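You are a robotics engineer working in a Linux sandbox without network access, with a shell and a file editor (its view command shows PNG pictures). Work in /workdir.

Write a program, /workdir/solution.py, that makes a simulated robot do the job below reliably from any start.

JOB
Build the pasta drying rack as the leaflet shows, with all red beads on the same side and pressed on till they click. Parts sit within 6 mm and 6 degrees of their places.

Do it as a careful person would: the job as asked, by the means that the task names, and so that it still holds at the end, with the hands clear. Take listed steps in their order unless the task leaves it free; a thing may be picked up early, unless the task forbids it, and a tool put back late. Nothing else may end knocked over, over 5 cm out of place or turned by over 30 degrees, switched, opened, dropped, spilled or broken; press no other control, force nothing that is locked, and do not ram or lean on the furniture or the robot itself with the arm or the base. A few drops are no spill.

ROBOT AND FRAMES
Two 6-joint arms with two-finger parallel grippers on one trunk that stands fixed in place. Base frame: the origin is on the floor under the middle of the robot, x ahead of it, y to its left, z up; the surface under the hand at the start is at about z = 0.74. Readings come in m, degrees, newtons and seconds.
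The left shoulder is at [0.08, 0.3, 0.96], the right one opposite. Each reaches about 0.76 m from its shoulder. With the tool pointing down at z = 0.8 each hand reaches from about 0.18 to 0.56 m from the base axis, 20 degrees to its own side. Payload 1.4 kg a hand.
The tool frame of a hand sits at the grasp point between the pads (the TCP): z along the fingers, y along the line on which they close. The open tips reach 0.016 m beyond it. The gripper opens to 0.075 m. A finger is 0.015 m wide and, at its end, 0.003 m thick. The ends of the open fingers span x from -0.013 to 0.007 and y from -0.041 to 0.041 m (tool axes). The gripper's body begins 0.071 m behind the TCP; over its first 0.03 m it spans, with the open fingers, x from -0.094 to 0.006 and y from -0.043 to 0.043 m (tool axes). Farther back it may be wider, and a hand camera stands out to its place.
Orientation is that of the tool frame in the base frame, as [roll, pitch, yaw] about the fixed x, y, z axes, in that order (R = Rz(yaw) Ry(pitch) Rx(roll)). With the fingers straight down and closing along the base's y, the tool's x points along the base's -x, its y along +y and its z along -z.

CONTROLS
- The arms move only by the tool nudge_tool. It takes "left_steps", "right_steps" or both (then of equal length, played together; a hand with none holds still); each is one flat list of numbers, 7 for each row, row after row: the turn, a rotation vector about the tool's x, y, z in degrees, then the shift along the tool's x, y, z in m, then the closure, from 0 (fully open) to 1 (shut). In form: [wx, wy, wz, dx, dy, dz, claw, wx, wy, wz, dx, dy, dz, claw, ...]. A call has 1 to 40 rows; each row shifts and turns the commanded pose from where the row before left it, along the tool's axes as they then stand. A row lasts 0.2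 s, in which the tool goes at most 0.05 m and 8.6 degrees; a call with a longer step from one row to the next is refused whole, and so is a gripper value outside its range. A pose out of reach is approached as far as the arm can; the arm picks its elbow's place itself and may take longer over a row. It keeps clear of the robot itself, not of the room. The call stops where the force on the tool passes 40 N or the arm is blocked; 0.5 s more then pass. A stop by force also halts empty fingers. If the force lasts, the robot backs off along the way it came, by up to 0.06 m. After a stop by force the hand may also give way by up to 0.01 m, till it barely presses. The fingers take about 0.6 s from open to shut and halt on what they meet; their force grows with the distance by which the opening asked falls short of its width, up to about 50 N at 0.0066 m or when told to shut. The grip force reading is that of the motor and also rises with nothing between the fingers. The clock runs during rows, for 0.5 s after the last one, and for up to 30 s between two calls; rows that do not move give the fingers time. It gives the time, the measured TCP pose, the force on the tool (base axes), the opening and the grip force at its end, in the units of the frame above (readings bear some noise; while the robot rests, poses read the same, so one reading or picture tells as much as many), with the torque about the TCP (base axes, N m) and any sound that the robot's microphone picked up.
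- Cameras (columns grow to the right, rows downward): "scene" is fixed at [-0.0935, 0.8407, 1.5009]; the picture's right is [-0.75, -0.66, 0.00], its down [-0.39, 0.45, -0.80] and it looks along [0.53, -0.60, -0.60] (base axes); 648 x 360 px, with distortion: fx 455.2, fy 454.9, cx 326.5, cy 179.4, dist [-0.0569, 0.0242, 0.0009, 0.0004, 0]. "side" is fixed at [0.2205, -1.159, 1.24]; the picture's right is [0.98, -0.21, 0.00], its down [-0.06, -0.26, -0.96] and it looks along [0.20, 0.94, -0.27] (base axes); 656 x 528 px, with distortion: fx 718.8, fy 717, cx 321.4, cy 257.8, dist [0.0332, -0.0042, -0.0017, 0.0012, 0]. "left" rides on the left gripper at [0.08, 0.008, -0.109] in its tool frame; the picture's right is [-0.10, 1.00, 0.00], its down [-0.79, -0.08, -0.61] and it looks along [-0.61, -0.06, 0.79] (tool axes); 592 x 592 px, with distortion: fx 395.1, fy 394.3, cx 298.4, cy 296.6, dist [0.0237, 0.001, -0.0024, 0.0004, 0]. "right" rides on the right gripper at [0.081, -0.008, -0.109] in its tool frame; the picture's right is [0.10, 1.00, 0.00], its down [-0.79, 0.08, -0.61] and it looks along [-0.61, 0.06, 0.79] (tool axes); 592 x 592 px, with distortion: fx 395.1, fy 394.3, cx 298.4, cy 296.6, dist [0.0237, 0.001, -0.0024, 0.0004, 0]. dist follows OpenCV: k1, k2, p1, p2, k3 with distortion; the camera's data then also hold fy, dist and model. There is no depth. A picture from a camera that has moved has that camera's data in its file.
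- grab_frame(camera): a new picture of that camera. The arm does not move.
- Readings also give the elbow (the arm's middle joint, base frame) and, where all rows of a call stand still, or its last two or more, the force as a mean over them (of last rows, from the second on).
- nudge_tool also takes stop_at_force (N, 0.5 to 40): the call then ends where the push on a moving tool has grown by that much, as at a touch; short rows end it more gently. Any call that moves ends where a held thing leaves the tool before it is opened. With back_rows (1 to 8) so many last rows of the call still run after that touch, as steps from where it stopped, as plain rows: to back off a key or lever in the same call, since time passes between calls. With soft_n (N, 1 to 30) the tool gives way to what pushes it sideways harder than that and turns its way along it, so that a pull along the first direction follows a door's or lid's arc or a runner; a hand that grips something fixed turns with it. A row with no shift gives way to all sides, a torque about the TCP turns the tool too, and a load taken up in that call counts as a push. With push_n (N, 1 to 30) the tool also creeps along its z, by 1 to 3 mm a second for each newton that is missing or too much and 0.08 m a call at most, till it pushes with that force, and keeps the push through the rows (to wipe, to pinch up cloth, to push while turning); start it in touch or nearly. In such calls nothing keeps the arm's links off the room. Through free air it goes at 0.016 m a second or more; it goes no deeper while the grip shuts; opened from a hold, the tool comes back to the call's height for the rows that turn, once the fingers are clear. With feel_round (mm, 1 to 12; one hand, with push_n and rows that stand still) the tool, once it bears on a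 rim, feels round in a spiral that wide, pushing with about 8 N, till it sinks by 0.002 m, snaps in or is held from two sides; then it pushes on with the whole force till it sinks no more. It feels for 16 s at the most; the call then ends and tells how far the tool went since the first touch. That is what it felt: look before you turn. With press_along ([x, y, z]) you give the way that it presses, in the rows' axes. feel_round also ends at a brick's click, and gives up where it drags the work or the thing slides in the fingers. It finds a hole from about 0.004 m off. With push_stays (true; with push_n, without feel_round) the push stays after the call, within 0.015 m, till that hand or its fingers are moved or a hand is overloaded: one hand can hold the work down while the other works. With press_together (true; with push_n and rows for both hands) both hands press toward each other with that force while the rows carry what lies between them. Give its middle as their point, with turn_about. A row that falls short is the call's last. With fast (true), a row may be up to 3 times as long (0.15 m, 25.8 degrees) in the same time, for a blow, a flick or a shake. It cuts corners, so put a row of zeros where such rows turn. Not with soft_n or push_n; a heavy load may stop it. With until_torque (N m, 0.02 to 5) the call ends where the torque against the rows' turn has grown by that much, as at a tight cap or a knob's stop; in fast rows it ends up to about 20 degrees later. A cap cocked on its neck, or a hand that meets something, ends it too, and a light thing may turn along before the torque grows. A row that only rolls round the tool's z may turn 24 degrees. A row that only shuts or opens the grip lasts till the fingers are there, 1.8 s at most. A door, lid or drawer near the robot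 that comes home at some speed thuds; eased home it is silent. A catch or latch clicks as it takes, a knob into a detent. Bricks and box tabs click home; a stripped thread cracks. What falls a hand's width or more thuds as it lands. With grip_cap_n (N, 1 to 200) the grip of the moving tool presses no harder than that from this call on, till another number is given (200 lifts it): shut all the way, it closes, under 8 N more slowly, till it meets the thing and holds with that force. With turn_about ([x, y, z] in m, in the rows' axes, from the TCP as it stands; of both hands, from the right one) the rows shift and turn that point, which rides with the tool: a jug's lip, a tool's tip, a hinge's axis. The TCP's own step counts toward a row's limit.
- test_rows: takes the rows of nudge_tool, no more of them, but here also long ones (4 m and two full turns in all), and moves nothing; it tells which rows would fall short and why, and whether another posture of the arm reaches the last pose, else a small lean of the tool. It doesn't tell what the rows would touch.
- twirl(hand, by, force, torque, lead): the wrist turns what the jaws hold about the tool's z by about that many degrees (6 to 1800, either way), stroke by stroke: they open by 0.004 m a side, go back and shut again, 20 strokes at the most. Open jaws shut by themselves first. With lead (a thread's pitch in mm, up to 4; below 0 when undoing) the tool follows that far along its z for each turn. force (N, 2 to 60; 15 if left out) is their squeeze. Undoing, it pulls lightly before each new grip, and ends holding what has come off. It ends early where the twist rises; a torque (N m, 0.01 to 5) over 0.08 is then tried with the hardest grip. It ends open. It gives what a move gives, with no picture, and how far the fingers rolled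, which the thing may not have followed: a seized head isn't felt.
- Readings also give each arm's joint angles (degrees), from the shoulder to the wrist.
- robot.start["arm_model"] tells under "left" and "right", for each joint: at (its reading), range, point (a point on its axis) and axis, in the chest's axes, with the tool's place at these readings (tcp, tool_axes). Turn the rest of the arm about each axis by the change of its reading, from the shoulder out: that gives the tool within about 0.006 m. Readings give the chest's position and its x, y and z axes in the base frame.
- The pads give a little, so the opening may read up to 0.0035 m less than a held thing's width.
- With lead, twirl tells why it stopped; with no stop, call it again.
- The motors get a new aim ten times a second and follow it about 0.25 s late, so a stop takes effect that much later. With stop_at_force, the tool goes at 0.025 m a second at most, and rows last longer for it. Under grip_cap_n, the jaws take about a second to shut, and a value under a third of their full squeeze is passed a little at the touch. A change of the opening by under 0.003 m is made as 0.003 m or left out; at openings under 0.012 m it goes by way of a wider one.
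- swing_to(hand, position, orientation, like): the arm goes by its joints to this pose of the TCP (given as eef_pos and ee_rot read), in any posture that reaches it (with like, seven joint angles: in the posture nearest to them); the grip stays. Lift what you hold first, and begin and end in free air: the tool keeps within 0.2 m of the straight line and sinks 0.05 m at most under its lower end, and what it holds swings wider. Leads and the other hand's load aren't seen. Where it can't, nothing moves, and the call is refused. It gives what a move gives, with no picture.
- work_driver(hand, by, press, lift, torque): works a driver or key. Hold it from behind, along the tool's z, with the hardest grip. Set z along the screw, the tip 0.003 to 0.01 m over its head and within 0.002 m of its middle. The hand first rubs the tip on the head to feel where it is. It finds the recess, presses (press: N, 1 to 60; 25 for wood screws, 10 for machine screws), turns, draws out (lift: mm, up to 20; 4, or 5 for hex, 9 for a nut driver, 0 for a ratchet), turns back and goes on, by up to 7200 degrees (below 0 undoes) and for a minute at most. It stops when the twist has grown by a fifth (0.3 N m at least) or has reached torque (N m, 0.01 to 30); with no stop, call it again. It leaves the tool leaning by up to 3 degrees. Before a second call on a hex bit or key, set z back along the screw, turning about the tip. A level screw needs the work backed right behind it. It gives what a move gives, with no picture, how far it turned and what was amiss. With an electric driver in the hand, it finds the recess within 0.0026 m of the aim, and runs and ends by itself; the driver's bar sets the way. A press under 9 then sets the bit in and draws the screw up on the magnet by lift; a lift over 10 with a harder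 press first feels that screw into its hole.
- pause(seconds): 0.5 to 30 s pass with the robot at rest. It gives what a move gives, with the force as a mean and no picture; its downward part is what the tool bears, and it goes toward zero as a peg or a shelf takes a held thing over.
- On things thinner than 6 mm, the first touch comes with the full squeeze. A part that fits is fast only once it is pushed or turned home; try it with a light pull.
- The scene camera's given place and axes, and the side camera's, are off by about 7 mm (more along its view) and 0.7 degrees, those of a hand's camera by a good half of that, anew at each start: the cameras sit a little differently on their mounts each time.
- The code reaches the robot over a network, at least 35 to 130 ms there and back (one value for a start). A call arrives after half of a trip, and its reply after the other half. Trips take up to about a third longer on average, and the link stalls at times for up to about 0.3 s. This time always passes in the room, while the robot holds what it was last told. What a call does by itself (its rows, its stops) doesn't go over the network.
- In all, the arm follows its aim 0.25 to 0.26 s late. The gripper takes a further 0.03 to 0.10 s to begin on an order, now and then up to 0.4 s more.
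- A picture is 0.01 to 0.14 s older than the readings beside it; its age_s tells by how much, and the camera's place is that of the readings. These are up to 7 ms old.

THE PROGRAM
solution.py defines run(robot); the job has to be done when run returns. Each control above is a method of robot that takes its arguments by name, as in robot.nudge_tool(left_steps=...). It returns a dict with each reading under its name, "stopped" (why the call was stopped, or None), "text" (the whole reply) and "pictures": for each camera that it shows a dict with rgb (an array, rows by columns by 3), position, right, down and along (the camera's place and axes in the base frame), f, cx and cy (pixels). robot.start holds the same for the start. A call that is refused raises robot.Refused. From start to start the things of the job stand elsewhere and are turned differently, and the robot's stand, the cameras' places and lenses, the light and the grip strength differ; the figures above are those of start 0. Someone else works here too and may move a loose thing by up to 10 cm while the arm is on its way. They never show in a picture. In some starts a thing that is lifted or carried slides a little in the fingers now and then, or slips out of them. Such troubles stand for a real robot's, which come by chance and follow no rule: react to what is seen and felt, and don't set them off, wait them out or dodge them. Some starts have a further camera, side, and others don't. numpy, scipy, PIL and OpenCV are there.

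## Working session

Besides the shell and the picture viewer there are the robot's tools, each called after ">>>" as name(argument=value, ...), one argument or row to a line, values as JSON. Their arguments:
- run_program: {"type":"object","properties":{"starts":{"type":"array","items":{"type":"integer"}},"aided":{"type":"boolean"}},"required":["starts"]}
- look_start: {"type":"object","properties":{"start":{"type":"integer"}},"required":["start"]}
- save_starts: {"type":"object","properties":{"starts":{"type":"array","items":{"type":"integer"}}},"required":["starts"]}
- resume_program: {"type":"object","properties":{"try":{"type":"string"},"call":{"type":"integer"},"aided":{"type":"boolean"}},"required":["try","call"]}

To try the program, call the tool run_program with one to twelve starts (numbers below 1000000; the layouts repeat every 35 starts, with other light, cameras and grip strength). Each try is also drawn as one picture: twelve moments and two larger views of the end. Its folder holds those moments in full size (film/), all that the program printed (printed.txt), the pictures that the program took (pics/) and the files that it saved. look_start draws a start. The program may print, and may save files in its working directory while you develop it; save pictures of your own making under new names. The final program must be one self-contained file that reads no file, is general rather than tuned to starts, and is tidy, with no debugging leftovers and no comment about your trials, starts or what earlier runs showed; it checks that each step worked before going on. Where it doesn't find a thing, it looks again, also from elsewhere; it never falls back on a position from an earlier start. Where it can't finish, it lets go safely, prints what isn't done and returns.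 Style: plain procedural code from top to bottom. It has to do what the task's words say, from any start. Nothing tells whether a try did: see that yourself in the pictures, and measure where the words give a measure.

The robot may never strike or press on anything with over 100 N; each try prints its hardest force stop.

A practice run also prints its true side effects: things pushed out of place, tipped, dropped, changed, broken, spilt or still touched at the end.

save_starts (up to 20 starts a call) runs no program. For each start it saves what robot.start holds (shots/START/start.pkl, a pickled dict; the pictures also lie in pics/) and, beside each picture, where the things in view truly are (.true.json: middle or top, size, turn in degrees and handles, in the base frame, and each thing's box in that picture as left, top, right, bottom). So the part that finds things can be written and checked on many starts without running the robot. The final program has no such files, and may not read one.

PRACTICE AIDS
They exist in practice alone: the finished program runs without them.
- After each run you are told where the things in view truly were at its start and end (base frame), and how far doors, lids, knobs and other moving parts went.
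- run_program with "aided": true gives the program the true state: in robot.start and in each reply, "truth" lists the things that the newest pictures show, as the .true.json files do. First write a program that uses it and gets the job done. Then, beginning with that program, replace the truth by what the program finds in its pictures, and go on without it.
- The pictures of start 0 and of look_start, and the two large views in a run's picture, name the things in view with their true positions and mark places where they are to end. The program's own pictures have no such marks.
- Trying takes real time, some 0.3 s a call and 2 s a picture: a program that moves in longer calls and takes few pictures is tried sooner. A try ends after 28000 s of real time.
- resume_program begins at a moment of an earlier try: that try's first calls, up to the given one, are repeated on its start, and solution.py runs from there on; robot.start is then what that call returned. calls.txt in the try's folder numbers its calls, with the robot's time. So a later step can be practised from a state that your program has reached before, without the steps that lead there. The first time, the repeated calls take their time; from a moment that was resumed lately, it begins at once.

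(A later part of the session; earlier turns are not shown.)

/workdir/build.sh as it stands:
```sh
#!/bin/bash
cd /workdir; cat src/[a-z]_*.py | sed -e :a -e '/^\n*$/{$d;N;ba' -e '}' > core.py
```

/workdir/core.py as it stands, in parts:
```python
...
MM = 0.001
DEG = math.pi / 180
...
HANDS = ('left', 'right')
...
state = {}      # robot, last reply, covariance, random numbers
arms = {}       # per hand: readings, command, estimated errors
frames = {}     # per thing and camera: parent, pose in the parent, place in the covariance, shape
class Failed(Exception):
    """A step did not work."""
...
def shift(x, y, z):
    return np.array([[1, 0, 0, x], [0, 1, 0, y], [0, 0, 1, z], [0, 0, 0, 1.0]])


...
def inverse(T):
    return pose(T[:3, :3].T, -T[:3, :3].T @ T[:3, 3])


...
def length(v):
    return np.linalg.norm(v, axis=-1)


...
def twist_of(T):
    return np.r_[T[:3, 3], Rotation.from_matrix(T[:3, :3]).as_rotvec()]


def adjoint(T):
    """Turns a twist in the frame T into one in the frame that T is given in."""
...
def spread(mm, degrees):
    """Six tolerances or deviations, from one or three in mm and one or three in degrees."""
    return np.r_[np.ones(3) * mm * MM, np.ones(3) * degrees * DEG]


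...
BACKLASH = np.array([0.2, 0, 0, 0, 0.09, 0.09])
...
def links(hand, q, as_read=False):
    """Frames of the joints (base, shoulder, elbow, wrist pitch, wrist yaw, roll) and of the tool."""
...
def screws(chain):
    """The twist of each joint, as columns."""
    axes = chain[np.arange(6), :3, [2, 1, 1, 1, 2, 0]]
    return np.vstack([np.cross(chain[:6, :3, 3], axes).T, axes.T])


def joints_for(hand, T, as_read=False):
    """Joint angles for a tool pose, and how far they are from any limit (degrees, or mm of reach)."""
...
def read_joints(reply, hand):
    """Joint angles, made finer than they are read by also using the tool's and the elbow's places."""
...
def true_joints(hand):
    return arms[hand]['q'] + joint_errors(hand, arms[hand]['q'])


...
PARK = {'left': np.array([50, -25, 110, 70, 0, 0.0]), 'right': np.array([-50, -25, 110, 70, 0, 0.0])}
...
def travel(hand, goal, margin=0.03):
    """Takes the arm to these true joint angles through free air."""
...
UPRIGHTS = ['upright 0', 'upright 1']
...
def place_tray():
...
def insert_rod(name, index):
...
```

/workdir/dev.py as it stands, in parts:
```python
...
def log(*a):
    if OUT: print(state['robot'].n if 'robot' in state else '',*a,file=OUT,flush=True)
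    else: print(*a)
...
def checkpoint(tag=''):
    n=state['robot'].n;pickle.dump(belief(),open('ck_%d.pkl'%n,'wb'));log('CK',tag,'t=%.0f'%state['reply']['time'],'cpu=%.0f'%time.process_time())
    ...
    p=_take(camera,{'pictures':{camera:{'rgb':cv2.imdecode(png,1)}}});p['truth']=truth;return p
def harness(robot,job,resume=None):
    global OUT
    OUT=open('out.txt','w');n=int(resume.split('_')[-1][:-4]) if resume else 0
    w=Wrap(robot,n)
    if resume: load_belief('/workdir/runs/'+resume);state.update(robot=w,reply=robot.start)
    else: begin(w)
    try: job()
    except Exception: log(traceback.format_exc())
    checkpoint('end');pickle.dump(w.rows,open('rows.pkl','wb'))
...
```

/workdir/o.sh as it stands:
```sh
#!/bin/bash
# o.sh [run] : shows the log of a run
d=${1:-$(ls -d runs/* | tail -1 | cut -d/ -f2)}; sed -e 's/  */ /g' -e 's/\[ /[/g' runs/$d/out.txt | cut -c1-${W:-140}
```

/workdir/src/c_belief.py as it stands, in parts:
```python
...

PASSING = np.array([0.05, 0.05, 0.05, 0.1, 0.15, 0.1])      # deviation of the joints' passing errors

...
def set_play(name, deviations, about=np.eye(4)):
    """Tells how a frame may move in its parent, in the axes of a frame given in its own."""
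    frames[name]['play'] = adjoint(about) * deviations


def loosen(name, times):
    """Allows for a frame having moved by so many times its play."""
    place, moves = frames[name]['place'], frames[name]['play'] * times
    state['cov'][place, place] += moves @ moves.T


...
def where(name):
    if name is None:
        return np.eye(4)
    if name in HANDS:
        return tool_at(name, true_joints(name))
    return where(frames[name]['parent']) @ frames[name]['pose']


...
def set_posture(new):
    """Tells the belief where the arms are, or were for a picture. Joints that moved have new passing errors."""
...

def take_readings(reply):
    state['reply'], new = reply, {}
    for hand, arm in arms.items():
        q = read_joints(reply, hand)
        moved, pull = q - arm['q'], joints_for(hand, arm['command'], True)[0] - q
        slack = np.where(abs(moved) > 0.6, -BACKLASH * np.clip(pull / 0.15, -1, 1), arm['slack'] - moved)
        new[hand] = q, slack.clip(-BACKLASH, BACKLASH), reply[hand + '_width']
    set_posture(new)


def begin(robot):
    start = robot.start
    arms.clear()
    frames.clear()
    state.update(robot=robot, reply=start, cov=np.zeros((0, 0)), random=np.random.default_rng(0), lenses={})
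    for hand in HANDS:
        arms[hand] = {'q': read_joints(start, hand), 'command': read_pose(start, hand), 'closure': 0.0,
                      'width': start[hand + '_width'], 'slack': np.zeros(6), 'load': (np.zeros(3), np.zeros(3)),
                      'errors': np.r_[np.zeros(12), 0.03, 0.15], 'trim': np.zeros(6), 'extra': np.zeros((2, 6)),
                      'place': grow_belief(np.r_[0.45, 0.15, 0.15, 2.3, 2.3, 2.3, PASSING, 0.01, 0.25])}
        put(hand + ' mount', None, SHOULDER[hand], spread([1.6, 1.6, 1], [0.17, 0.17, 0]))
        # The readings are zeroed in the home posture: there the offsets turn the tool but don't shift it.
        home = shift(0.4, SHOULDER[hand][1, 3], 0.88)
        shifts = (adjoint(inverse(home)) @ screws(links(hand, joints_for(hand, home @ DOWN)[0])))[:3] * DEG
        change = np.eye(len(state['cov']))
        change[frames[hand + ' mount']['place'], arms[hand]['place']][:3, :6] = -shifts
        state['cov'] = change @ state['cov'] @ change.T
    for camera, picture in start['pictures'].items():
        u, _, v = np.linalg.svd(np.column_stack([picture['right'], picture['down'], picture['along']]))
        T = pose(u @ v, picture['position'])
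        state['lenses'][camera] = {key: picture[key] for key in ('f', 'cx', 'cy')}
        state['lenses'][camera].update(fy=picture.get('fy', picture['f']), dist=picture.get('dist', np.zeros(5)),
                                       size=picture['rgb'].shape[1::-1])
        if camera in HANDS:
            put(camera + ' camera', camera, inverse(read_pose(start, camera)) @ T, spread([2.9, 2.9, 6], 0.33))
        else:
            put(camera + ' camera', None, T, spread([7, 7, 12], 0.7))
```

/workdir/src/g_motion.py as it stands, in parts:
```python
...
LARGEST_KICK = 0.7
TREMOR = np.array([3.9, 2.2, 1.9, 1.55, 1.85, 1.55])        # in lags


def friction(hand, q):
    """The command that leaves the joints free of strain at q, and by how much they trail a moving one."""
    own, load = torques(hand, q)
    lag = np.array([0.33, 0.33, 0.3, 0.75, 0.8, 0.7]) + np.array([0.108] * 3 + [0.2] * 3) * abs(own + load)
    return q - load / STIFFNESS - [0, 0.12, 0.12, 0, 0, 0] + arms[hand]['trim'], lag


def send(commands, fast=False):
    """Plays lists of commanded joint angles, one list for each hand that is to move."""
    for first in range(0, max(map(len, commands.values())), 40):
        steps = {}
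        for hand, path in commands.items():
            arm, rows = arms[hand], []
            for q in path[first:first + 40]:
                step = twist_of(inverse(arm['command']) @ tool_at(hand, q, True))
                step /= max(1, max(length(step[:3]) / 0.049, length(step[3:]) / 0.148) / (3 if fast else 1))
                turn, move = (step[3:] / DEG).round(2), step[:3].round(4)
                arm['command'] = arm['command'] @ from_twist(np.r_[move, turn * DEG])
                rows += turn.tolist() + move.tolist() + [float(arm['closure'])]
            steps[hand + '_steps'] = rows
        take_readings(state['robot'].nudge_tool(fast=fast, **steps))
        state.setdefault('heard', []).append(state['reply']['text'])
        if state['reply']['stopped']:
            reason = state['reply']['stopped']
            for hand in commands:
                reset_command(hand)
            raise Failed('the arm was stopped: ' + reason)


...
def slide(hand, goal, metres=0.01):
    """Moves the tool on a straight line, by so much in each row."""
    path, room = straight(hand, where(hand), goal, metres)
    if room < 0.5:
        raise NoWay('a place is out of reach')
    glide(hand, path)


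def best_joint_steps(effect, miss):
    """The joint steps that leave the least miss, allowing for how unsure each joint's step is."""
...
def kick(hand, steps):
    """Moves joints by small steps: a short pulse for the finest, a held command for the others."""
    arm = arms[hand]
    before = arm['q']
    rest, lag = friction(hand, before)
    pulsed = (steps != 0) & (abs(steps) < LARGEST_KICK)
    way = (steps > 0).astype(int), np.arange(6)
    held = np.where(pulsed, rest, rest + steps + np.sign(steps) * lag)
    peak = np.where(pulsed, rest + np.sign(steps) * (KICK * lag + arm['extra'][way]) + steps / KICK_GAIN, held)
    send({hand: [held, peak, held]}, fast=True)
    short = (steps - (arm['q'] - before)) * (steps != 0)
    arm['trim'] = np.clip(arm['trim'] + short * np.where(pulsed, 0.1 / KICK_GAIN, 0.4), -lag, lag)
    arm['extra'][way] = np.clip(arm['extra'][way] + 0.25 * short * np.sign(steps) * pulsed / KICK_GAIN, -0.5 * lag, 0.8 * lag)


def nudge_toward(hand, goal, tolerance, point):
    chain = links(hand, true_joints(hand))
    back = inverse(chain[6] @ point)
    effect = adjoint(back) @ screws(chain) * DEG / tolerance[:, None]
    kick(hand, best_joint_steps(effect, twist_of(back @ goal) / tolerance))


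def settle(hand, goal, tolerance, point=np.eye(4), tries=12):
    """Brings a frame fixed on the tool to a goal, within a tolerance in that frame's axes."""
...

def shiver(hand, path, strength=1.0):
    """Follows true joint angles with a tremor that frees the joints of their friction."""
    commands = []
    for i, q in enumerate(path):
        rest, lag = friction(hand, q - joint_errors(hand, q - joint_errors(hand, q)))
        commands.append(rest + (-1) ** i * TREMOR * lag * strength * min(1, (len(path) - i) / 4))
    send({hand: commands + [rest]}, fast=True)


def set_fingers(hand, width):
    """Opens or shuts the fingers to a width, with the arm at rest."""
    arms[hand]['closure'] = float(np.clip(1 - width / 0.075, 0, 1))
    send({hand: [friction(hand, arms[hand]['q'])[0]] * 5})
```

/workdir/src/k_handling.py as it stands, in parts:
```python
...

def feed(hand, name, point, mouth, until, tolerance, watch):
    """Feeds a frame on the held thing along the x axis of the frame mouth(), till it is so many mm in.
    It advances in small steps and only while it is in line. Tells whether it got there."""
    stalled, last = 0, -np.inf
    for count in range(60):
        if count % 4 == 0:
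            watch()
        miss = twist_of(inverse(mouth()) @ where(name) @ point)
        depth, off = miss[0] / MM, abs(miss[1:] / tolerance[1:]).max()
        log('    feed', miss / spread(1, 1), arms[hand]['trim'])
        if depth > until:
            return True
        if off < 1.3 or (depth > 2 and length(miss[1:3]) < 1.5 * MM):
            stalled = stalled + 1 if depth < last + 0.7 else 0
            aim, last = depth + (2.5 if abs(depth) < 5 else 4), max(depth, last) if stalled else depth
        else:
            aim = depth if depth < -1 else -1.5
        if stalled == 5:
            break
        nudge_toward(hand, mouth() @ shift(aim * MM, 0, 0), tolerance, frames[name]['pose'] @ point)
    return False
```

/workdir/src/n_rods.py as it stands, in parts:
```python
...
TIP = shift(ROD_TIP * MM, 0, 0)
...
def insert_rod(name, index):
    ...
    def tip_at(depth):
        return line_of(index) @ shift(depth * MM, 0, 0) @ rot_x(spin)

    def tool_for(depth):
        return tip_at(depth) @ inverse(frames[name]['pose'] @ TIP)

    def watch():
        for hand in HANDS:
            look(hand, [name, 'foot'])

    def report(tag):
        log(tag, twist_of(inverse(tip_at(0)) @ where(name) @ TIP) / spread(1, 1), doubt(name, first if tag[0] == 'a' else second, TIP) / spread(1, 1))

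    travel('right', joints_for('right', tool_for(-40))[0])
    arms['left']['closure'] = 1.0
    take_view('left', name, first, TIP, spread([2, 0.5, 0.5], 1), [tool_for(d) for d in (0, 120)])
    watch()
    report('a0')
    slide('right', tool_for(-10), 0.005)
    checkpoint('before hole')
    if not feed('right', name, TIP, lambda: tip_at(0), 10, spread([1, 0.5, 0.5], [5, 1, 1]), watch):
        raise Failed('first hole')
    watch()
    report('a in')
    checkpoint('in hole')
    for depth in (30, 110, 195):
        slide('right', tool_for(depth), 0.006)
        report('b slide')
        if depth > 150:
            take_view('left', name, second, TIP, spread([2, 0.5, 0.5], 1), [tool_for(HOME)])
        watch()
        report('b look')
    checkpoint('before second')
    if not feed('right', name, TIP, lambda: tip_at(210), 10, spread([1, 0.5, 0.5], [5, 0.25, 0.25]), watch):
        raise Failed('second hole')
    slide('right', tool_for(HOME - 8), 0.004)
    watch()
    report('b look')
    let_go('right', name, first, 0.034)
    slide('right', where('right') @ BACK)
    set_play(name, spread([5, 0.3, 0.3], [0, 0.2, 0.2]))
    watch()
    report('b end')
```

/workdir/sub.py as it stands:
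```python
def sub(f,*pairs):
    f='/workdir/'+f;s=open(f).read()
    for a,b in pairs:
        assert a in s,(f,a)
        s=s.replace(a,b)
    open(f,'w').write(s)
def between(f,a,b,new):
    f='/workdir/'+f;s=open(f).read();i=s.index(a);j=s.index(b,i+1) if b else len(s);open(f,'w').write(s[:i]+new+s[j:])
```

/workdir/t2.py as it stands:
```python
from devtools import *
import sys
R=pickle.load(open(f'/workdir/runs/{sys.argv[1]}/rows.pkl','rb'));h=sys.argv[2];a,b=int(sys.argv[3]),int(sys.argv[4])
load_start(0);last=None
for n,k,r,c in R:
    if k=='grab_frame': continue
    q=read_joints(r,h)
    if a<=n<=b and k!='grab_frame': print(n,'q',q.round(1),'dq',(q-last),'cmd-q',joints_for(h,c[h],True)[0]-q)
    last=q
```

```bash
cd /workdir && sed -i 's/last=None/last=0/' t2.py; python t2.py 022_start26 right 130 146| sed 's/  */ /g'; python t2.py 022_start26 right 166 178| sed 's/  */ /g'; python t2.py 022_start26 left 130 132| sed 's/  */ /g';python t2.py 021_start26 left 130 132| sed 's/  */ /g'
```

```text
130 q [ 18.8 18. 104.2 19.8 34.8 -49.6] dq [ 18.83 17.96 104.25 19.77 34.82 -49.63] cmd-q [ 0.72 0.39 -0.3 -2.01 1.32 1. ]
131 q [ 18.9 18. 104.2 19.7 34.9 -49.6] dq [ 0.02 0.03 -0.06 -0.06 0.03 -0. ] cmd-q [ 0.7 0.36 -0.24 -1.96 1.29 1. ]
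132 q [ 6. 5.1 145.4 -7.1 7.7 -10.4] dq [-12.82 -12.91 41.2 -26.82 -27.16 39.23] cmd-q [ 0.93 -1.64 1.17 -1.13 -0.56 2.41]
134 q [ 6.8 13.7 143.4 -13.7 6.8 -9.8] dq [ 0.79 8.59 -1.99 -6.61 -0.93 0.62] cmd-q [ 1.66 0.37 -0.44 -1.39 -0.37 2.29]
136 q [ 7.1 13.6 143.4 -13.7 6.9 -9.8] dq [ 0.29 -0.03 0. 0.02 0.13 0. ] cmd-q [ 1.92 -0.09 -0.13 -0.03 -0.12 2.36]
137 q [ 7.6 13.6 143.4 -13.7 6.9 -9.4] dq [ 0.5 -0.08 0.01 0.02 -0.01 0.4 ] cmd-q [ 1.72 -0.03 -0.13 -0.04 0.02 2.62]
138 q [ 7.2 13.7 143.4 -13.7 9. -9.4] dq [-0.41 0.11 -0.03 -0.05 2.15 -0.05] cmd-q [ 0.74 -0.21 -0.1 0.05 0.8 2.18]
139 q [ 7.7 21.5 141.2 -18.8 7.5 -8.5] dq [ 0.51 7.85 -2.2 -5.1 -1.57 0.94] cmd-q [ 1.48 0.46 -0.88 -1.35 -0.98 2.21]
140 q [ 7.8 21.4 141.2 -18.8 7.7 -8.5] dq [ 0.05 -0.13 0.03 0.02 0.19 -0.02] cmd-q [ 1.68 0.01 -0.14 -0.02 -0.19 2.13]
141 q [ 7.9 21.3 141.2 -19.1 7.7 -8.5] dq [ 0.1 -0.11 -0.04 -0.29 0.02 0.04] cmd-q [ 1.57 -0.09 -0.08 0.16 -0.01 2.07]
142 q [ 7.9 21.3 141.1 -19.6 8.1 -9. ] dq [-0.01 0.03 -0.04 -0.49 0.44 -0.51] cmd-q [ 1.51 -0.27 -0.07 0.27 -0.45 1.21]
143 q [ 7.9 21.3 141.1 -19.6 8.1 -9.1] dq [ 0.01 0. -0. -0.01 -0.05 -0.08] cmd-q [ 1.37 -0.24 -0.1 -0.22 -0.03 2.35]
144 q [ 7.9 21.3 141.1 -19.5 8.1 -9. ] dq [ 0.01 0. -0.02 0.1 0.03 0.05] cmd-q [ 1.37 -0.24 -0.1 -0.32 -0.11 2.3 ]
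145 q [ 7.9 21.3 141.1 -19.5 8.1 -9. ] dq [ 0.02 -0. -0.01 -0.03 -0.01 0.01] cmd-q [ 1.34 -0.22 -0.1 -0.21 -0.07 2.32]
146 q [ 7.6 21.3 141.1 -19.5 8.1 -9.1] dq [-0.34 -0.01 -0.02 0.04 0.07 -0.1 ] cmd-q [ 0.68 -0.22 -0.1 -0.29 -0.15 2.45]
166 q [ 6.4 11.5 137. -5. 9. -10.3] dq [-0.83 -9.82 -3.29 13.56 0.24 -0.97] cmd-q [ 0.82 -1.64 -0.8 0.58 -0.21 0.95]
168 q [-12.9 27.2 78.5 44.6 35.8 -93. ] dq [-19.3 15.73 -58.52 49.56 26.78 -82.73] cmd-q [-0.29 0.7 -0.06 0.01 2.04 0.38]
169 q [-13. 27.4 78.1 44.7 35.8 -93. ] dq [-0.09 0.21 -0.39 0.11 0.01 -0.04] cmd-q [-0.2 0.49 0.33 -0.1 2.03 0.42]
170 q [-13. 27.4 78.1 44.7 35.8 -93.1] dq [-0.02 -0. -0.01 -0.02 0.01 -0.05] cmd-q [-0.18 0.49 0.34 -0.09 2.02 0.47]
173 q [-10.1 27.3 79. 43. 34.9 -89.7] dq [ 2.89 -0.16 0.92 -1.69 -0.91 3.35] cmd-q [ 0.78 -2.6 2.27 -2.24 0.04 1.88]
176 q [-11.2 27.3 78.1 43.6 36.3 -92.2] dq [-1.08 0.07 -0.9 0.56 1.35 -2.49] cmd-q [ 1.08 -0.25 0.71 -0.65 1.72 0.71]
177 q [-11.4 27.4 77.5 45.9 36.3 -91.6] dq [-0.2 0.1 -0.62 2.36 0.06 0.64] cmd-q [ 0.35 -0.3 0.45 -0.35 0.35 1.7 ]
178 q [-11.5 27.4 76.3 46.2 36. -90.9] dq [-0.07 -0.02 -1.13 0.3 -0.32 0.66] cmd-q [ 0.24 -0.18 0.95 -0.84 0.82 1.75]
130 q [ 4.9 5.3 91.6 76.9 -17.3 18.3] dq [ 4.93 5.27 91.6 76.86 -17.31 18.32] cmd-q [-0.28 -3.48 0.35 -0.94 1.85 -1.63]
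131 q [ 48.9 -22.8 109.8 67.4 -0.1 -4.4] dq [ 43.92 -28.07 18.21 -9.45 17.21 -22.7 ] cmd-q [ 1.77 -2.95 0.56 -0.92 -0.82 -0.17]
132 q [ 48.9 -22.8 109.9 67.3 -0. -4.4] dq [ 0.05 -0.01 0.1 -0.08 0.05 -0.02] cmd-q [ 1.72 -2.94 0.46 -0.83 -0.87 -0.14]
130 q [ 4.3 2.8 91.3 76.8 -16.2 17.7] dq [ 31.69 -43.42 16.81 25.6 -1.31 -49.42] cmd-q [ 0.33 -1.02 0.64 -0.84 0.76 -1. ]
131 q [ 50.4 -24.9 109.4 67.4 -1.8 -3.8] dq [ 46.1 -27.76 18.09 -9.33 14.41 -21.48] cmd-q [ 0.2 -0.8 0.96 -0.93 0.89 -0.76]
```

```bash
cd /workdir && ls runs/022_start26 runs/022_start26/film | tr '\n' ' '; python - <<'E'
import cv2
a=cv2.imread('/workdir/runs/022_start26/film.png');cv2.imwrite('/workdir/tmp/m.png',a[:590])
E
```

```text
runs/022_start26: calls.txt ck_173.pkl ck_263.pkl film film.png looks out.txt pics printed.txt rows.pkl solution.py  runs/022_start26/film: 00_197s.png 01_213s.png 02_245s.png 03_259s.png 04_288s.png 05_305s.png 06_339s.png 07_363s.png 08_404s.png 09_425s.png 10_472s.png 11_474s.png 
```

View /workdir/tmp/m.png

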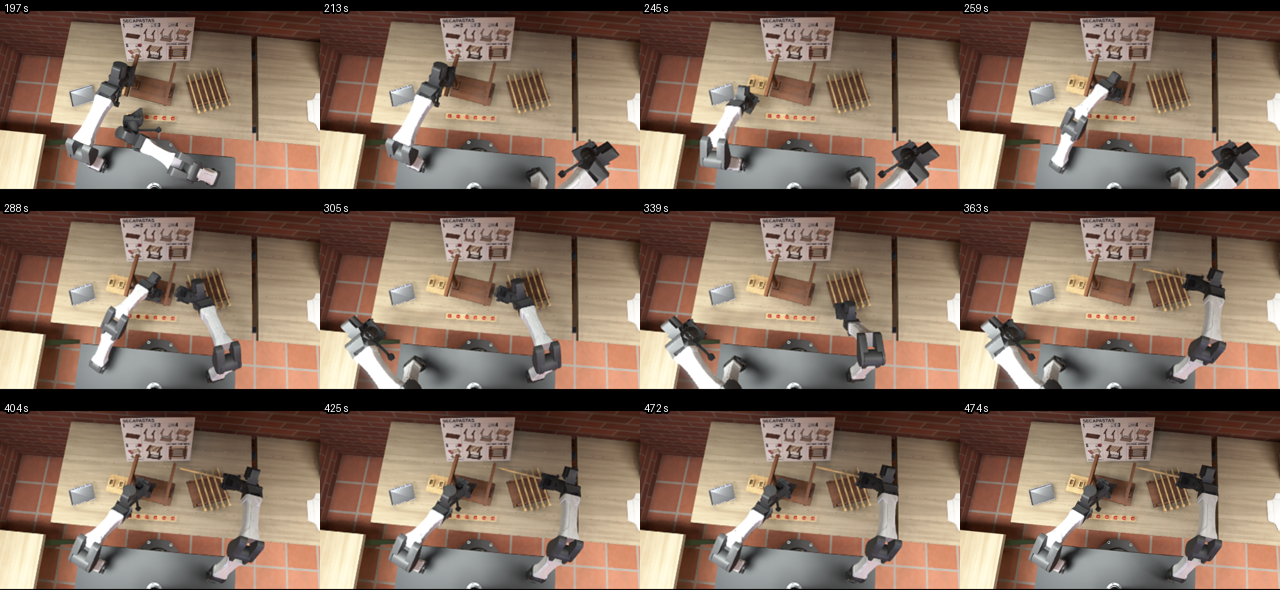

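```bash
cd /workdir && python - <<'E'
from sub import *
sub('dev.py',("state.update(robot=w,reply=robot.start)\n","""state.update(robot=w,reply=robot.start);sync()
"""),("def harness","""def sync():
    for h in HANDS:
        T=arms[h]['command'];take_readings(state['robot'].swing_to(hand=h,position=T[:3,3].tolist(),orientation=Rotation.from_matrix(T[:3,:3]).as_euler('xyz',degrees=True).tolist()))
def harness"""),("    except Exception: log(traceback.format_exc())","    except Failed as e: log('FAILED',e,[f.name for f in traceback.extract_tb(e.__traceback__)][2:])\n    except Exception: log(traceback.format_exc())"))
sub('src/k_handling.py',("log('    feed', miss / spread(1, 1), arms[hand]['trim'])","log('    feed', (miss / spread(1, 1)).round(1), arms[hand]['trim'].round(1) if count % 8 == 7 else '')"))
E
./build.sh; cat > solution.py <<'E'
import sys
sys.path.insert(0,'/workdir')
from dev import *
def job():
    for n in UPRIGHTS: set_play(n, spread(0.1, 0.3))
    travel('right',PARK['right'])
    core.place_tray()
    travel('left',PARK['left']);checkpoint('tray')
    core.insert_rod('rod 5',0);checkpoint('rod')
def run(robot): harness(robot,job,'019_start26/ck_96.pkl')
E
```

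```text
(no output)
```

>>> resume_program(
  try="019_start26",
  call=96,
  aided=true,
)

```text
start 26: the program ran to its end; ended at 431 s after 110 calls; force stops 0; side effects: tallarin rod is still touched; picture: runs/023_start26/film.png
truly, at the start (base frame, m): pasta rack foot middle [0.535, 0.07, 0.766], turned -99.0 degrees; flour tray middle [0.455, 0.516, 0.749], turned 112.0 degrees; rack upright middle [0.558, 0.335, 0.867], turned -99.0 degrees; rack upright middle [0.548, 0.272, 0.867], turned -99.0 degrees; drying rod middle [0.528, -0.192, 0.763], turned -71.0 degrees; drying rod middle [0.542, -0.23, 0.763], turned -71.0 degrees; drying rod middle [0.555, -0.268, 0.763], turned -71.0 degrees; drying rod middle [0.568, -0.306, 0.763], turned -71.0 degrees; drying rod middle [0.581, -0.343, 0.763], turned -71.0 degrees; drying rod middle [0.594, -0.381, 0.763], turned -71.0 degrees; end bead middle [0.354, 0.197, 0.757], turned -179.0 degrees; end bead middle [0.355, 0.143, 0.757], turned -179.0 degrees; end bead middle [0.357, 0.089, 0.757], turned -179.0 degrees; end bead middle [0.358, 0.035, 0.757], turned -179.0 degrees; end bead middle [0.359, -0.019, 0.757], turned -179.0 degrees; end bead middle [0.362, -0.073, 0.757], turned 2.0 degrees
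truly, at the end (base frame, m): pasta rack foot middle [0.535, 0.07, 0.766], turned -99.0 degrees; flour tray middle [0.535, 0.074, 0.767], turned -98.0 degrees; rack upright middle [0.519, -0.033, 0.873], turned -98.0 degrees; rack upright middle [0.551, 0.174, 0.873], turned -99.0 degrees; drying rod middle [0.597, -0.192, 0.972], turned -8.0 degrees; drying rod middle [0.542, -0.23, 0.763], turned -71.0 degrees; drying rod middle [0.555, -0.268, 0.763], turned -71.0 degrees; drying rod middle [0.568, -0.306, 0.763], turned -71.0 degrees; drying rod middle [0.581, -0.343, 0.763], turned -71.0 degrees; drying rod middle [0.594, -0.381, 0.763], turned -71.0 degrees; end bead middle [0.354, 0.197, 0.757], turned -179.0 degrees; end bead middle [0.355, 0.143, 0.757], turned -179.0 degrees; end bead middle [0.357, 0.089, 0.757], turned -179.0 degrees; end bead middle [0.358, 0.035, 0.757], turned -179.0 degrees; end bead middle [0.359, -0.019, 0.757], turned -179.0 degrees; end bead middle [0.362, -0.073, 0.757], turned 2.0 degrees
```

```bash
cd /workdir && ./o.sh | grep -v " look [lr]" | sed 's/feed//' | tr '\n' '|'
```

```text
100 plan 1.8125023603994141 left [0. 0.05 0.02 -3.11 0. 0.41] 180|107 width 0.0025 [1.4 -0.35 -0.26 0.2 0.21 -0.02] [1.19 -0.44 -0.95 0.23 0.2 -0.03]|118 40 [-2.66 3.51 41.87 0.59 0.28 -0.41] [0.52 0.18 0.65 0.5 0.27 0.2 ]|122 10 [1.39 -0.04 40.74 -0.13 -0.6 -0.06] [0.44 0.17 0.52 0.39 0.24 0.18]|125 2 [-1.38 0.51 12.04 -0.01 -0.91 0.06] [0.48 0.22 0.26 0.29 0.2 0.21]|129 -2 [1.69 -0.06 0.63 0.21 0.36 -0.18] [0.37 0.18 0.53 0.36 0.24 0.19]|134 end [4.14 -0. -0.9 -0.06 -0.2 0.36]|136 CK tray t=333 cpu=36|136 plan 1.5714324116421061 35 -40|145 width 0.0215 [-0.52 -0.01 0.17 -0.4 -0.69 0.17] [-0.64 -0.04 0.16 -0.4 -0.7 0.17]|152 a0 [-39.57 0.29 0.39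 -0.15 0.02 0.31] [0.59 0.33 0.59 1.5 0.16 0.12]|153 CK before hole t=376 cpu=42|155  [-14.3 -0.6 -5.5 0.6 0.6 -0.6] |156  [-16.6 -0.8 -2. 0.4 -0.1 -0.6] |157  [-15.7 0.6 -0.3 0.1 -0.4 -0.2] |158  [-7.5 2.8 2. 0.5 -0.9 -0. ] |161  [-10.6 -2.3 -1.6 -0.2 -0.2 -0.2] |162  [-10.9 -0.1 -1.8 -0.7 -0.2 0.4] |163  [-9.3 0.4 1.3 -0.7 -0.8 0.5] |164  [-9.2 0.4 1.5 -0.7 -0.8 0.5] [0.1 0. 0. -0. 0. 0.1]|167  [-10.4 -0.3 -1.4 -0.9 -0.2 0.4] |168  [-10.3 -0.2 -1.2 -0.9 -0.3 0.4] |169  [-9.4 -0.2 0.4 -0.9 -0.6 0.4] |170  [-2.3 1.3 0.5 -0.3 -0.6 0.4] |173  [-4. -0.6 0.6 0.1 -0.3 -0.5] |174  [-4. -1.2 0.5 0.2 -0.2 -0.6] |175  [-4.1 0.7 0.1 -0.2 -0.2 -0.1] |176  [-3.8 -0.1 0.3 -0. -0.2 -0.3] [-0. 0. 0. -0. 0.1 0.1]|179  [3. 0.7 4.1 0.5 -1.1 -0.5] |180  [-5.8 -1.3 -2.9 0.2 0.2 -0.7] |181  [-3.2 0.7 2.1 -0.2 -0.7 -0.1] |182  [-4.4 -0.2 -0.2 -0. -0.3 -0.3] |185  [-0.2 1.4 -2. 0. 0.2 -0.1] |186  [0.1 0.9 -0.6 0. -0.1 -0.2] |187  [-0.5 0.4 -0.4 0.1 -0.1 -0.3] |188  [-0.5 -2.2 -0.3 0.6 -0.1 -1. ] [-0. 0. 0. -0. 0.1 -0. ]|191  [-3.6 -1.1 -0.4 -0.3 -0.1 -0.5] |192  [-3.9 -0.4 -0.4 -0.4 -0.1 -0.3] |193  [-3.6 -0.5 -0.1 -0.5 -0.1 -0.2] |194  [-0.3 0.7 0.8 -0.3 -0.3 -0.1] |197  [1.7 1.3 0.3 -0.3 -0.2 -0.1] |198  [-0.1 0.2 -0.5 -0.3 -0.1 -0.2] |199  [-0.1 -0.7 -0.3 -0.2 -0.1 -0.5] |200  [0.6 0.4 1.2 -0.4 -0.3 -0.2] [0. 0. 0. -0. 0.1 0. ]|203  [-1.3 -0.3 0.6 -0.7 -0.3 -0.3] |204  [4.2 1.7 1.5 -0.5 -0.4 0. ] |205  [-4.7 -2.6 -2. -0.6 0.2 -0.8] |206  [-3.9 0.3 -0.1 -1.2 -0.1 0.1] |206 FAILED first hole ['insert_rod']|206 CK end t=431 cpu=52|
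```

```bash
cd /workdir && python t2.py 023_start26 right 153 206| sed -e 's/  */ /g' -e 's/q \[[^]]*\] dq//' | head -40; ls runs | head -20 | tr '\n' ' '
```

```text
153  [ 4.11 -0.64 1.94 -3.85 -2.79 5.1 ] cmd-q [ 0.42 -1.65 0.62 -0.81 -0.51 0.19]
156  [-0.62 0.06 0.09 -0. 1.2 -0.78] cmd-q [ 0.62 -0.26 -0.29 -0.08 0.99 -0.77]
157  [-0.05 0.01 0.01 -0.01 0.3 -0.52] cmd-q [ 0.14 -0.2 -0.2 -0.1 -0.19 0.51]
158  [ 0.66 -0.03 0.02 -0. -0.42 0.91] cmd-q [-0.61 -0.18 -0.19 -0.1 0.59 0.76]
159  [-0. -0.01 -0.02 -0.81 -0.37 0. ] cmd-q [-0. -0.2 -0.16 -1.1 0.58 0.02]
162  [-0.05 0.02 0. -0.03 0.16 -1.01] cmd-q [ 0.1 -0.22 -0.18 -0.09 0.03 -0.49]
163  [ 0.03 -0.02 0.05 0.03 0.5 -0.03] cmd-q [ 0.03 -0.18 -0.23 -0.15 -0.29 0.13]
164  [ 0.02 -0.01 0.01 0.01 -0.17 0.11] cmd-q [ 0.03 -0.18 -0.19 -0.14 0.33 -0.01]
165  [-0.03 -0.01 -0.06 -0.01 -0.43 0.16] cmd-q [ 0.08 -0.18 -0.14 -0.11 0.58 -0.06]
168  [ 0.06 -0. 0.01 0. 0.15 -0.03] cmd-q [-0.01 -0.18 -0.21 -0.12 0.04 0.14]
169  [ 0.04 -0.01 0. 0. 0.28 -0.04] cmd-q [ 0.01 -0.18 -0.2 -0.12 -0.07 0.12]
170  [ 0.77 0.1 -0.09 0.03 -0.6 1.01] cmd-q [-0.73 -0.28 -0.11 -0.14 0.8 0.57]
171  [-0.04 0.01 -0. 0.01 -0.03 0.41] cmd-q [ 0.02 -0.21 -0.17 -0.13 0.27 -0.42]
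174  [ 0.38 -0.03 0.01 -0.02 -0.25 0.22] cmd-q [-0.39 -0.16 -0.2 -0.11 0.47 -0.2 ]
175  [ 0.03 0. 0. -0.01 -0.06 -0.63] cmd-q [-0.05 -0.21 -0.18 -0.12 0.25 0.69]
176  [ 0.04 -0. -0.01 -0. -0. 0.3 ] cmd-q [-0.06 -0.2 -0.18 -0.1 0.19 -0.19]
177  [ 0.49 -0.01 0.05 -0.08 -0.36 0.79] cmd-q [-0.52 -0.18 -0.24 -0.04 0.55 -0.7 ]
180  [-0.63 -0.01 -0.02 -0.01 -0.61 -0.49] cmd-q [ 0.55 -0.19 -0.17 -0.11 0.82 0.5 ]
181  [-0.06 -0. -0.04 0.08 0.74 -0.76] cmd-q [ 0.11 -0.19 -0.14 -0.22 -0.52 -0.66]
182  [-0.04 0. -0. -0.01 -0.41 0.48] cmd-q [ 0.03 -0.19 -0.19 -0.12 0.61 -0.43]
183  [ 0.55 -0.02 -0.01 -0.01 -0.19 0.41] cmd-q [-0.49 -0.16 -0.19 -0.11 0.37 -0.37]
186  [-0.41 0.02 0.03 -0.07 0.57 0.05] cmd-q [ 0.39 -0.22 -0.22 -0.05 -0.38 -0. ]
187  [-0.1 0.01 -0.04 0.03 0.1 0.01] cmd-q [ 0.1 -0.21 -0.14 -0.15 0.08 0.05]
188  [ 0.14 -0. -0.03 0.07 0.03 0.72] cmd-q [-0.19 -0.19 -0.18 -0.17 0.21 -0.68]
189  [-0.26 0. 0.01 -0.01 0.25 -1.12] cmd-q [ 0.24 -0.2 -0.19 -0.12 -0.02 -0.63]
192  [-0.05 0.03 -0.01 0. 0.05 -0.3 ] cmd-q [ 0.07 -0.22 -0.17 -0.11 0.16 0.31]
193  [ 0.17 -0.03 -0.01 0. -0.01 -0. ] cmd-q [-0.14 -0.17 -0.18 -0.12 0.21 -0.01]
194  [ 0.55 -0.02 0.02 -0. -0.31 0.4 ] cmd-q [-0.5 -0.18 -0.2 -0.14 0.51 -0.36]
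195  [ 0.13 -0.01 -0.01 0. -0.28 0.28] cmd-q [-0.18 -0.2 -0.16 -0.13 0.52 -0.26]
198  [-0.59 0.03 -0.02 -0.03 0.23 0.02] cmd-q [ 0.55 -0.22 -0.17 -0.1 0.04 -0. ]
199  [ 0.2 -0.01 -0. 0.01 0.02 0.29] cmd-q [-0.14 -0.19 -0.17 -0.15 0.23 -0.26]
200  [-0.13 0. -0. 0. 0.28 -0.56] cmd-q [ 0.19 -0.21 -0.17 -0.13 -0.03 0.61]
201  [-0.06 -0.01 0.02 -0. -0.04 -0.02] cmd-q [ 0.09 -0.19 -0.19 -0.13 0.26 0.06]
204  [ 0.62 -0. -0.01 -0. -0.48 0.5 ] cmd-q [-0.62 -0.2 -0.17 -0.12 0.67 -0.46]
205  [-0.63 0. 0.02 -0.06 0.16 -0.18] cmd-q [ 0.55 -0.2 -0.21 -0.06 0.06 0.21]
206  [-0.2 -0.08 0.04 0.02 0.27 -1.1 ] cmd-q [ 0.08 -0.11 -0.21 -0.16 -0.04 -0.78]
002_start1 004_start1 005_start1 006_start2 007_start8 008_start2 009_start2 010_start2 011_start20 011_start22 011_start3 012_start2 013_start2 014_start2 014_start20 014_start3 015_start2 015_start3 016_start10 016_start7 
```

```bash
cd /workdir && python - <<'E'
from sub import *
between('src/c_belief.py','def take_readings','def begin','''def take_readings(reply, pulsed=False):
    """Takes in a reply. A joint's backlash lies behind its last move, which its command shows unless it was a pulse."""
    state['reply'], new = reply, {}
    for hand, arm in arms.items():
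        q = read_joints(reply, hand)
        moved, pull = q - arm['q'], joints_for(hand, arm['command'], True)[0] - q
        slack = np.where((abs(moved) > 0.6) & (not pulsed), -BACKLASH * np.clip(pull / 0.15, -1, 1), arm['slack'] - moved)
        new[hand] = q, slack.clip(-BACKLASH, BACKLASH), reply[hand + '_width']
    set_posture(new)


''')
sub('src/c_belief.py',("PASSING = np.array([0.05,","PASSING = np.array([0.1,"))
sub('src/g_motion.py',("nudge_tool(fast=fast, **steps))","nudge_tool(fast=fast, **steps), fast)"),
("    short = (steps","    state.setdefault('kicks', []).append((hand, before, steps, peak - rest, lag, arm['trim'], arm['q'] - before))\n    short = (steps"))
between('src/g_motion.py','def nudge_toward','def shiver','''def settle(hand, goal, tolerance, point=np.eye(4), tries=12, blend=np.eye(6)):
    """Brings a frame fixed on the tool to a goal, within a tolerance on the blended miss in that frame's axes."""
    weights = blend / tolerance[:, None]
    for left in range(tries, -1, -1):
        chain = links(hand, true_joints(hand))
        back = inverse(chain[6] @ point)
        miss = weights @ twist_of(back @ goal)
        if abs(miss).max() < 1 or not left:
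            return abs(miss).max() < 1
        kick(hand, best_joint_steps(weights @ adjoint(back) @ screws(chain) * DEG, miss))


''')
between('src/g_motion.py','def shiver','def set_fingers','')
sub('src/g_motion.py',("TREMOR = np.array([3.9, 2.2, 1.9, 1.55, 1.85, 1.55])        # in lags\n",""))
between('src/k_handling.py','def feed',None,'''def base_way(hand, T):
    """How a frame moves, in its own axes, for each degree of the arm's base joint."""
    return (adjoint(inverse(T)) @ screws(links(hand, true_joints(hand))))[:3, 0] * DEG


def enter(hand, name, point, mouth, degrees, watch):
    """Puts a frame on the held thing into the opening at mouth(), whose x axis leads in. Small moves of several
    joints are too rough for that, so it lines up with the way of the base joint and then turns only that."""
    for attempt in range(6):
        way = base_way(hand, mouth())
        slant, blend = way / way[0], np.eye(6)
        blend[1:3, 0] = -slant[1:]
        before = shift(*(-3 * slant - 0.4 * slant * [0, 1, 1]) * MM)
        for looks in range(6):
            watch()
            log('  align', (blend @ twist_of(inverse(mouth() @ before) @ where(name) @ point) / spread(1, 1)).round(1))
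            aim = mouth() @ before, spread([1.8, 0.5, 0.5], [8, degrees, degrees]), frames[name]['pose'] @ point
            if settle(hand, aim[0], aim[1] * 1.3, aim[2], 0, blend):
                break
            settle(hand, *aim, 5, blend)
        gap = -(inverse(mouth()) @ where(name) @ point)[0, 3]
        rest, lag = friction(hand, arms[hand]['q'])
        turn = np.eye(6)[0] * np.sign(way[0]) * ((gap + 4 * MM) / abs(way[0]) + lag[0] + BACKLASH[0] * (1 + np.sign(way[0]) * arms[hand]['slack'][0] / BACKLASH[0]))
        send({hand: [rest + turn * share for share in (0.5, 0.7, 0.85, 1, 1)]})
        log('  pushed', slant, (twist_of(inverse(mouth()) @ where(name) @ point) / spread(1, 1)).round(1))
        loosen(name, 0.3)
        watch()
        miss = twist_of(inverse(mouth()) @ where(name) @ point)
        log('  seen', (miss / spread(1, 1)).round(1))
        if miss[0] > 1.8 * MM and length(miss[1:3]) < 1.5 * MM:
            return
        slide(hand, mouth() @ shift(-8 * MM, 0, 0) @ inverse(frames[name]['pose'] @ point), 0.004)
    raise Failed('the %s does not go in' % name)


''')
sub('src/n_rods.py',("""    if not feed('right', name, TIP, lambda: tip_at(0), 10, spread([1, 0.5, 0.5], [5, 1, 1]), watch):
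        raise Failed('first hole')
    watch()
""","""    enter('right', name, TIP, lambda: tip_at(0), 1.2, watch)
"""),("""    if not feed('right', name, TIP, lambda: tip_at(210), 10, spread([1, 0.5, 0.5], [5, 0.25, 0.25]), watch):
        raise Failed('second hole')
""","""    enter('right', name, TIP, lambda: tip_at(210), 0.4, watch)
"""),("    slide('right', tool_for(-10), 0.005)","    slide('right', tool_for(-6), 0.005)"),("(30, 110, 195)","(15, 110, 202)"),("        report('b look')\n","        report('b look')\n        if length((inverse(tip_at(depth)) @ where(name) @ TIP)[:3, 3]) > 0.012:\n            raise Failed('stuck')\n"))
E
./build.sh; cat > solution.py <<'E'
import sys
sys.path.insert(0,'/workdir')
from dev import *
def job():
    core.insert_rod('rod 5',0);checkpoint('rod')
def run(robot): harness(robot,job,'023_start26/ck_136.pkl')
E
```

```text
(no output)
```

>>> resume_program(
  try="023_start26",
  call=136,
  aided=true,
)

```text
start 26: the program ran to its end; ended at 523 s after 153 calls; force stops 0; side effects: tallarin rod is still touched; picture: runs/024_start26/film.png
truly, at the start (base frame, m): pasta rack foot middle [0.535, 0.07, 0.766], turned -99.0 degrees; flour tray middle [0.455, 0.516, 0.749], turned 112.0 degrees; rack upright middle [0.558, 0.335, 0.867], turned -99.0 degrees; rack upright middle [0.548, 0.272, 0.867], turned -99.0 degrees; drying rod middle [0.528, -0.192, 0.763], turned -71.0 degrees; drying rod middle [0.542, -0.23, 0.763], turned -71.0 degrees; drying rod middle [0.555, -0.268, 0.763], turned -71.0 degrees; drying rod middle [0.568, -0.306, 0.763], turned -71.0 degrees; drying rod middle [0.581, -0.343, 0.763], turned -71.0 degrees; drying rod middle [0.594, -0.381, 0.763], turned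 -71.0 degrees; end bead middle [0.354, 0.197, 0.757], turned -179.0 degrees; end bead middle [0.355, 0.143, 0.757], turned -179.0 degrees; end bead middle [0.357, 0.089, 0.757], turned -179.0 degrees; end bead middle [0.358, 0.035, 0.757], turned -179.0 degrees; end bead middle [0.359, -0.019, 0.757], turned -179.0 degrees; end bead middle [0.362, -0.073, 0.757], turned 2.0 degrees
truly, at the end (base frame, m): pasta rack foot middle [0.535, 0.07, 0.766], turned -99.0 degrees; flour tray middle [0.535, 0.074, 0.767], turned -98.0 degrees; rack upright middle [0.518, -0.034, 0.873], turned -99.0 degrees; rack upright middle [0.551, 0.174, 0.873], turned -98.0 degrees; drying rod middle [0.626, 0.021, 0.973], turned -8.0 degrees; drying rod middle [0.542, -0.23, 0.763], turned -71.0 degrees; drying rod middle [0.555, -0.268, 0.763], turned -71.0 degrees; drying rod middle [0.568, -0.306, 0.763], turned -71.0 degrees; drying rod middle [0.581, -0.343, 0.763], turned -71.0 degrees; drying rod middle [0.594, -0.381, 0.763], turned -71.0 degrees; end bead middle [0.354, 0.197, 0.757], turned -179.0 degrees; end bead middle [0.355, 0.143, 0.757], turned -179.0 degrees; end bead middle [0.357, 0.089, 0.757], turned -179.0 degrees; end bead middle [0.358, 0.035, 0.757], turned -179.0 degrees; end bead middle [0.359, -0.019, 0.757], turned -179.0 degrees; end bead middle [0.362, -0.073, 0.757], turned 2.0 degrees
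```

```bash
cd /workdir && ./o.sh | grep -v " look [lr]" | tr '\n' '|'
```

```text
138 plan 1.5714324116421061 35 -40|147 width 0.0213 [-0.37 0.68 -0.72 -0.47 -0.34 0.02] [-0.34 0.65 -0.71 -0.46 -0.34 0.01]|154 a0 [-39.36 -2.35 -18.23 -0.76 4.26 0.34] [0.8 0.35 0.58 1.61 0.16 0.12]|155 CK before hole t=381 cpu=10|157 align [-8.1 3.7 2.7 0.3 0.4 -0.4]|160 align [-1.2 0.6 -1.6 1.6 0.7 -0.9]|167 align [-0.4 0.8 -1.2 1.7 0.7 -0.8]|172 align [0.8 -0.2 0.2 1.9 0.3 -0.9]|173 pushed [1. 0.49 0.4 ] [3. 1.1 1.5 1.9 -0.1 -0.4]|175 seen [2.5 1. 0.8 2. 0. -0.4]|175 a in [2.49 1.01 0.85 1.96 0.05 -0.4 ] [0.59 0.37 0.74 1.27 0.19 0.11]|175 CK in hole t=398 cpu=14|176 b slide [16.7 0.46 0.73 0.22 -0.28 -0.07] [1.14 0.89 1.16 1.28 0.25 0.16]|178 b look [15.88 0.52 -0.53 0.2 -0.07 -0.18] [0.53 0.41 0.78 1.23 0.2 0.11]|179 b slide [110.03 2.7 -0.53 0.33 0.19 0.17] [1.12 1.03 1.31 1.24 0.26 0.16]|181 b look [109.84 1.51 0.12 0.25 0.07 0.1 ] [0.48 0.36 0.76 1.18 0.2 0.11]|182 b slide [199.99 0.96 -0.71 0.02 0.14 -0.11] [1.1 1.2 1.41 1.18 0.25 0.16]|184 b look [200.99 1.53 -0.39 0.05 0.18 -0.18] [0.67 0.49 0.66 1.15 0.18 0.13]|184 CK before second t=412 cpu=19|186 align [-6.6 9.1 6.3 0.1 0.1 -0.2]|193 align [-0.4 1.1 -0.1 -1.2 0.5 -0.6]|199 align [1.5 0.6 0.3 -2.4 -0. -0.1]|200 pushed [1. 0.81 0.66] [2.8 2.2 1.8 -2.4 -0.4 0.3]|202 seen [3.4 2.8 1.6 -2.4 -0.2 0.3]|205 align [-1.6 6.6 6.2 -0.3 -0.6 0.5]|209 align [1.5 -0.2 -1.7 -1.6 0.7 -0.1]|216 align [0.1 1.1 0.4 -1.1 0.1 -0. ]|222 align [0.9 0.7 -0.5 -0.9 0.3 -0.2]|225 align [1.1 0.4 -0.2 -1. 0.3 -0.2]|226 pushed [1. 0.8 0.66] [1.1 1. 0. -1. 0.1 0. ]|228 seen [0.1 1.3 1.1 -1. -0.3 0.3]|231 align [1.2 2.5 2.8 -0.4 -0.4 0.2]|235 align [-0.8 1.1 1.3 -0.9 0.3 -0.3]|239 align [0.4 0.1 -0.8 -1.2 0.7 -0.3]|243 align [1.2 0.3 0.6 -1.1 0.3 -0.2]|244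 pushed [1. 0.82 0.68] [2.7 2.1 2.4 -1.1 0. 0.2]|246 seen [2.2 1.1 1.2 -1.1 -0. 0.3]|249 align [0.4 3.4 3.5 -0.8 -0.2 0.2]|254 align [1. 0.5 0.9 -1.5 0.3 -0.2]|259 align [1.2 0.3 0.5 -1.5 0.4 -0.3]|260 pushed [1. 0.82 0.68] [0.8 0.7 0.9 -1.5 0.2 -0.1]|262 seen [-0.3 -0.4 0.4 -1.6 0.1 -0.1]|265 align [-1.3 4.9 6.8 -0.4 -0.5 0.2]|271 align [1.3 1.4 0.2 -2.3 0.3 0.2]|275 align [1.3 -0.2 0.4 -2. 0.3 -0.3]|276 pushed [1. 0.82 0.67] [1.6 0.6 1.1 -2. 0. 0. ]|278 seen [0.3 -0.6 0.3 -2. 0.1 -0.1]|281 align [0.1 5.3 5.8 -0.5 -0.3 0.4]|285 align [-0.4 0.5 -0.4 -1.3 -0.2 -0.1]|286 pushed [1. 0.81 0.67] [2.9 0.9 2. -1.5 -0.7 0.4]|288 seen [1.4 1. 0.3 -1.5 -0.5 0.5]|289 FAILED the rod 5 does not go in ['insert_rod', 'enter']|289 CK end t=523 cpu=50|
```

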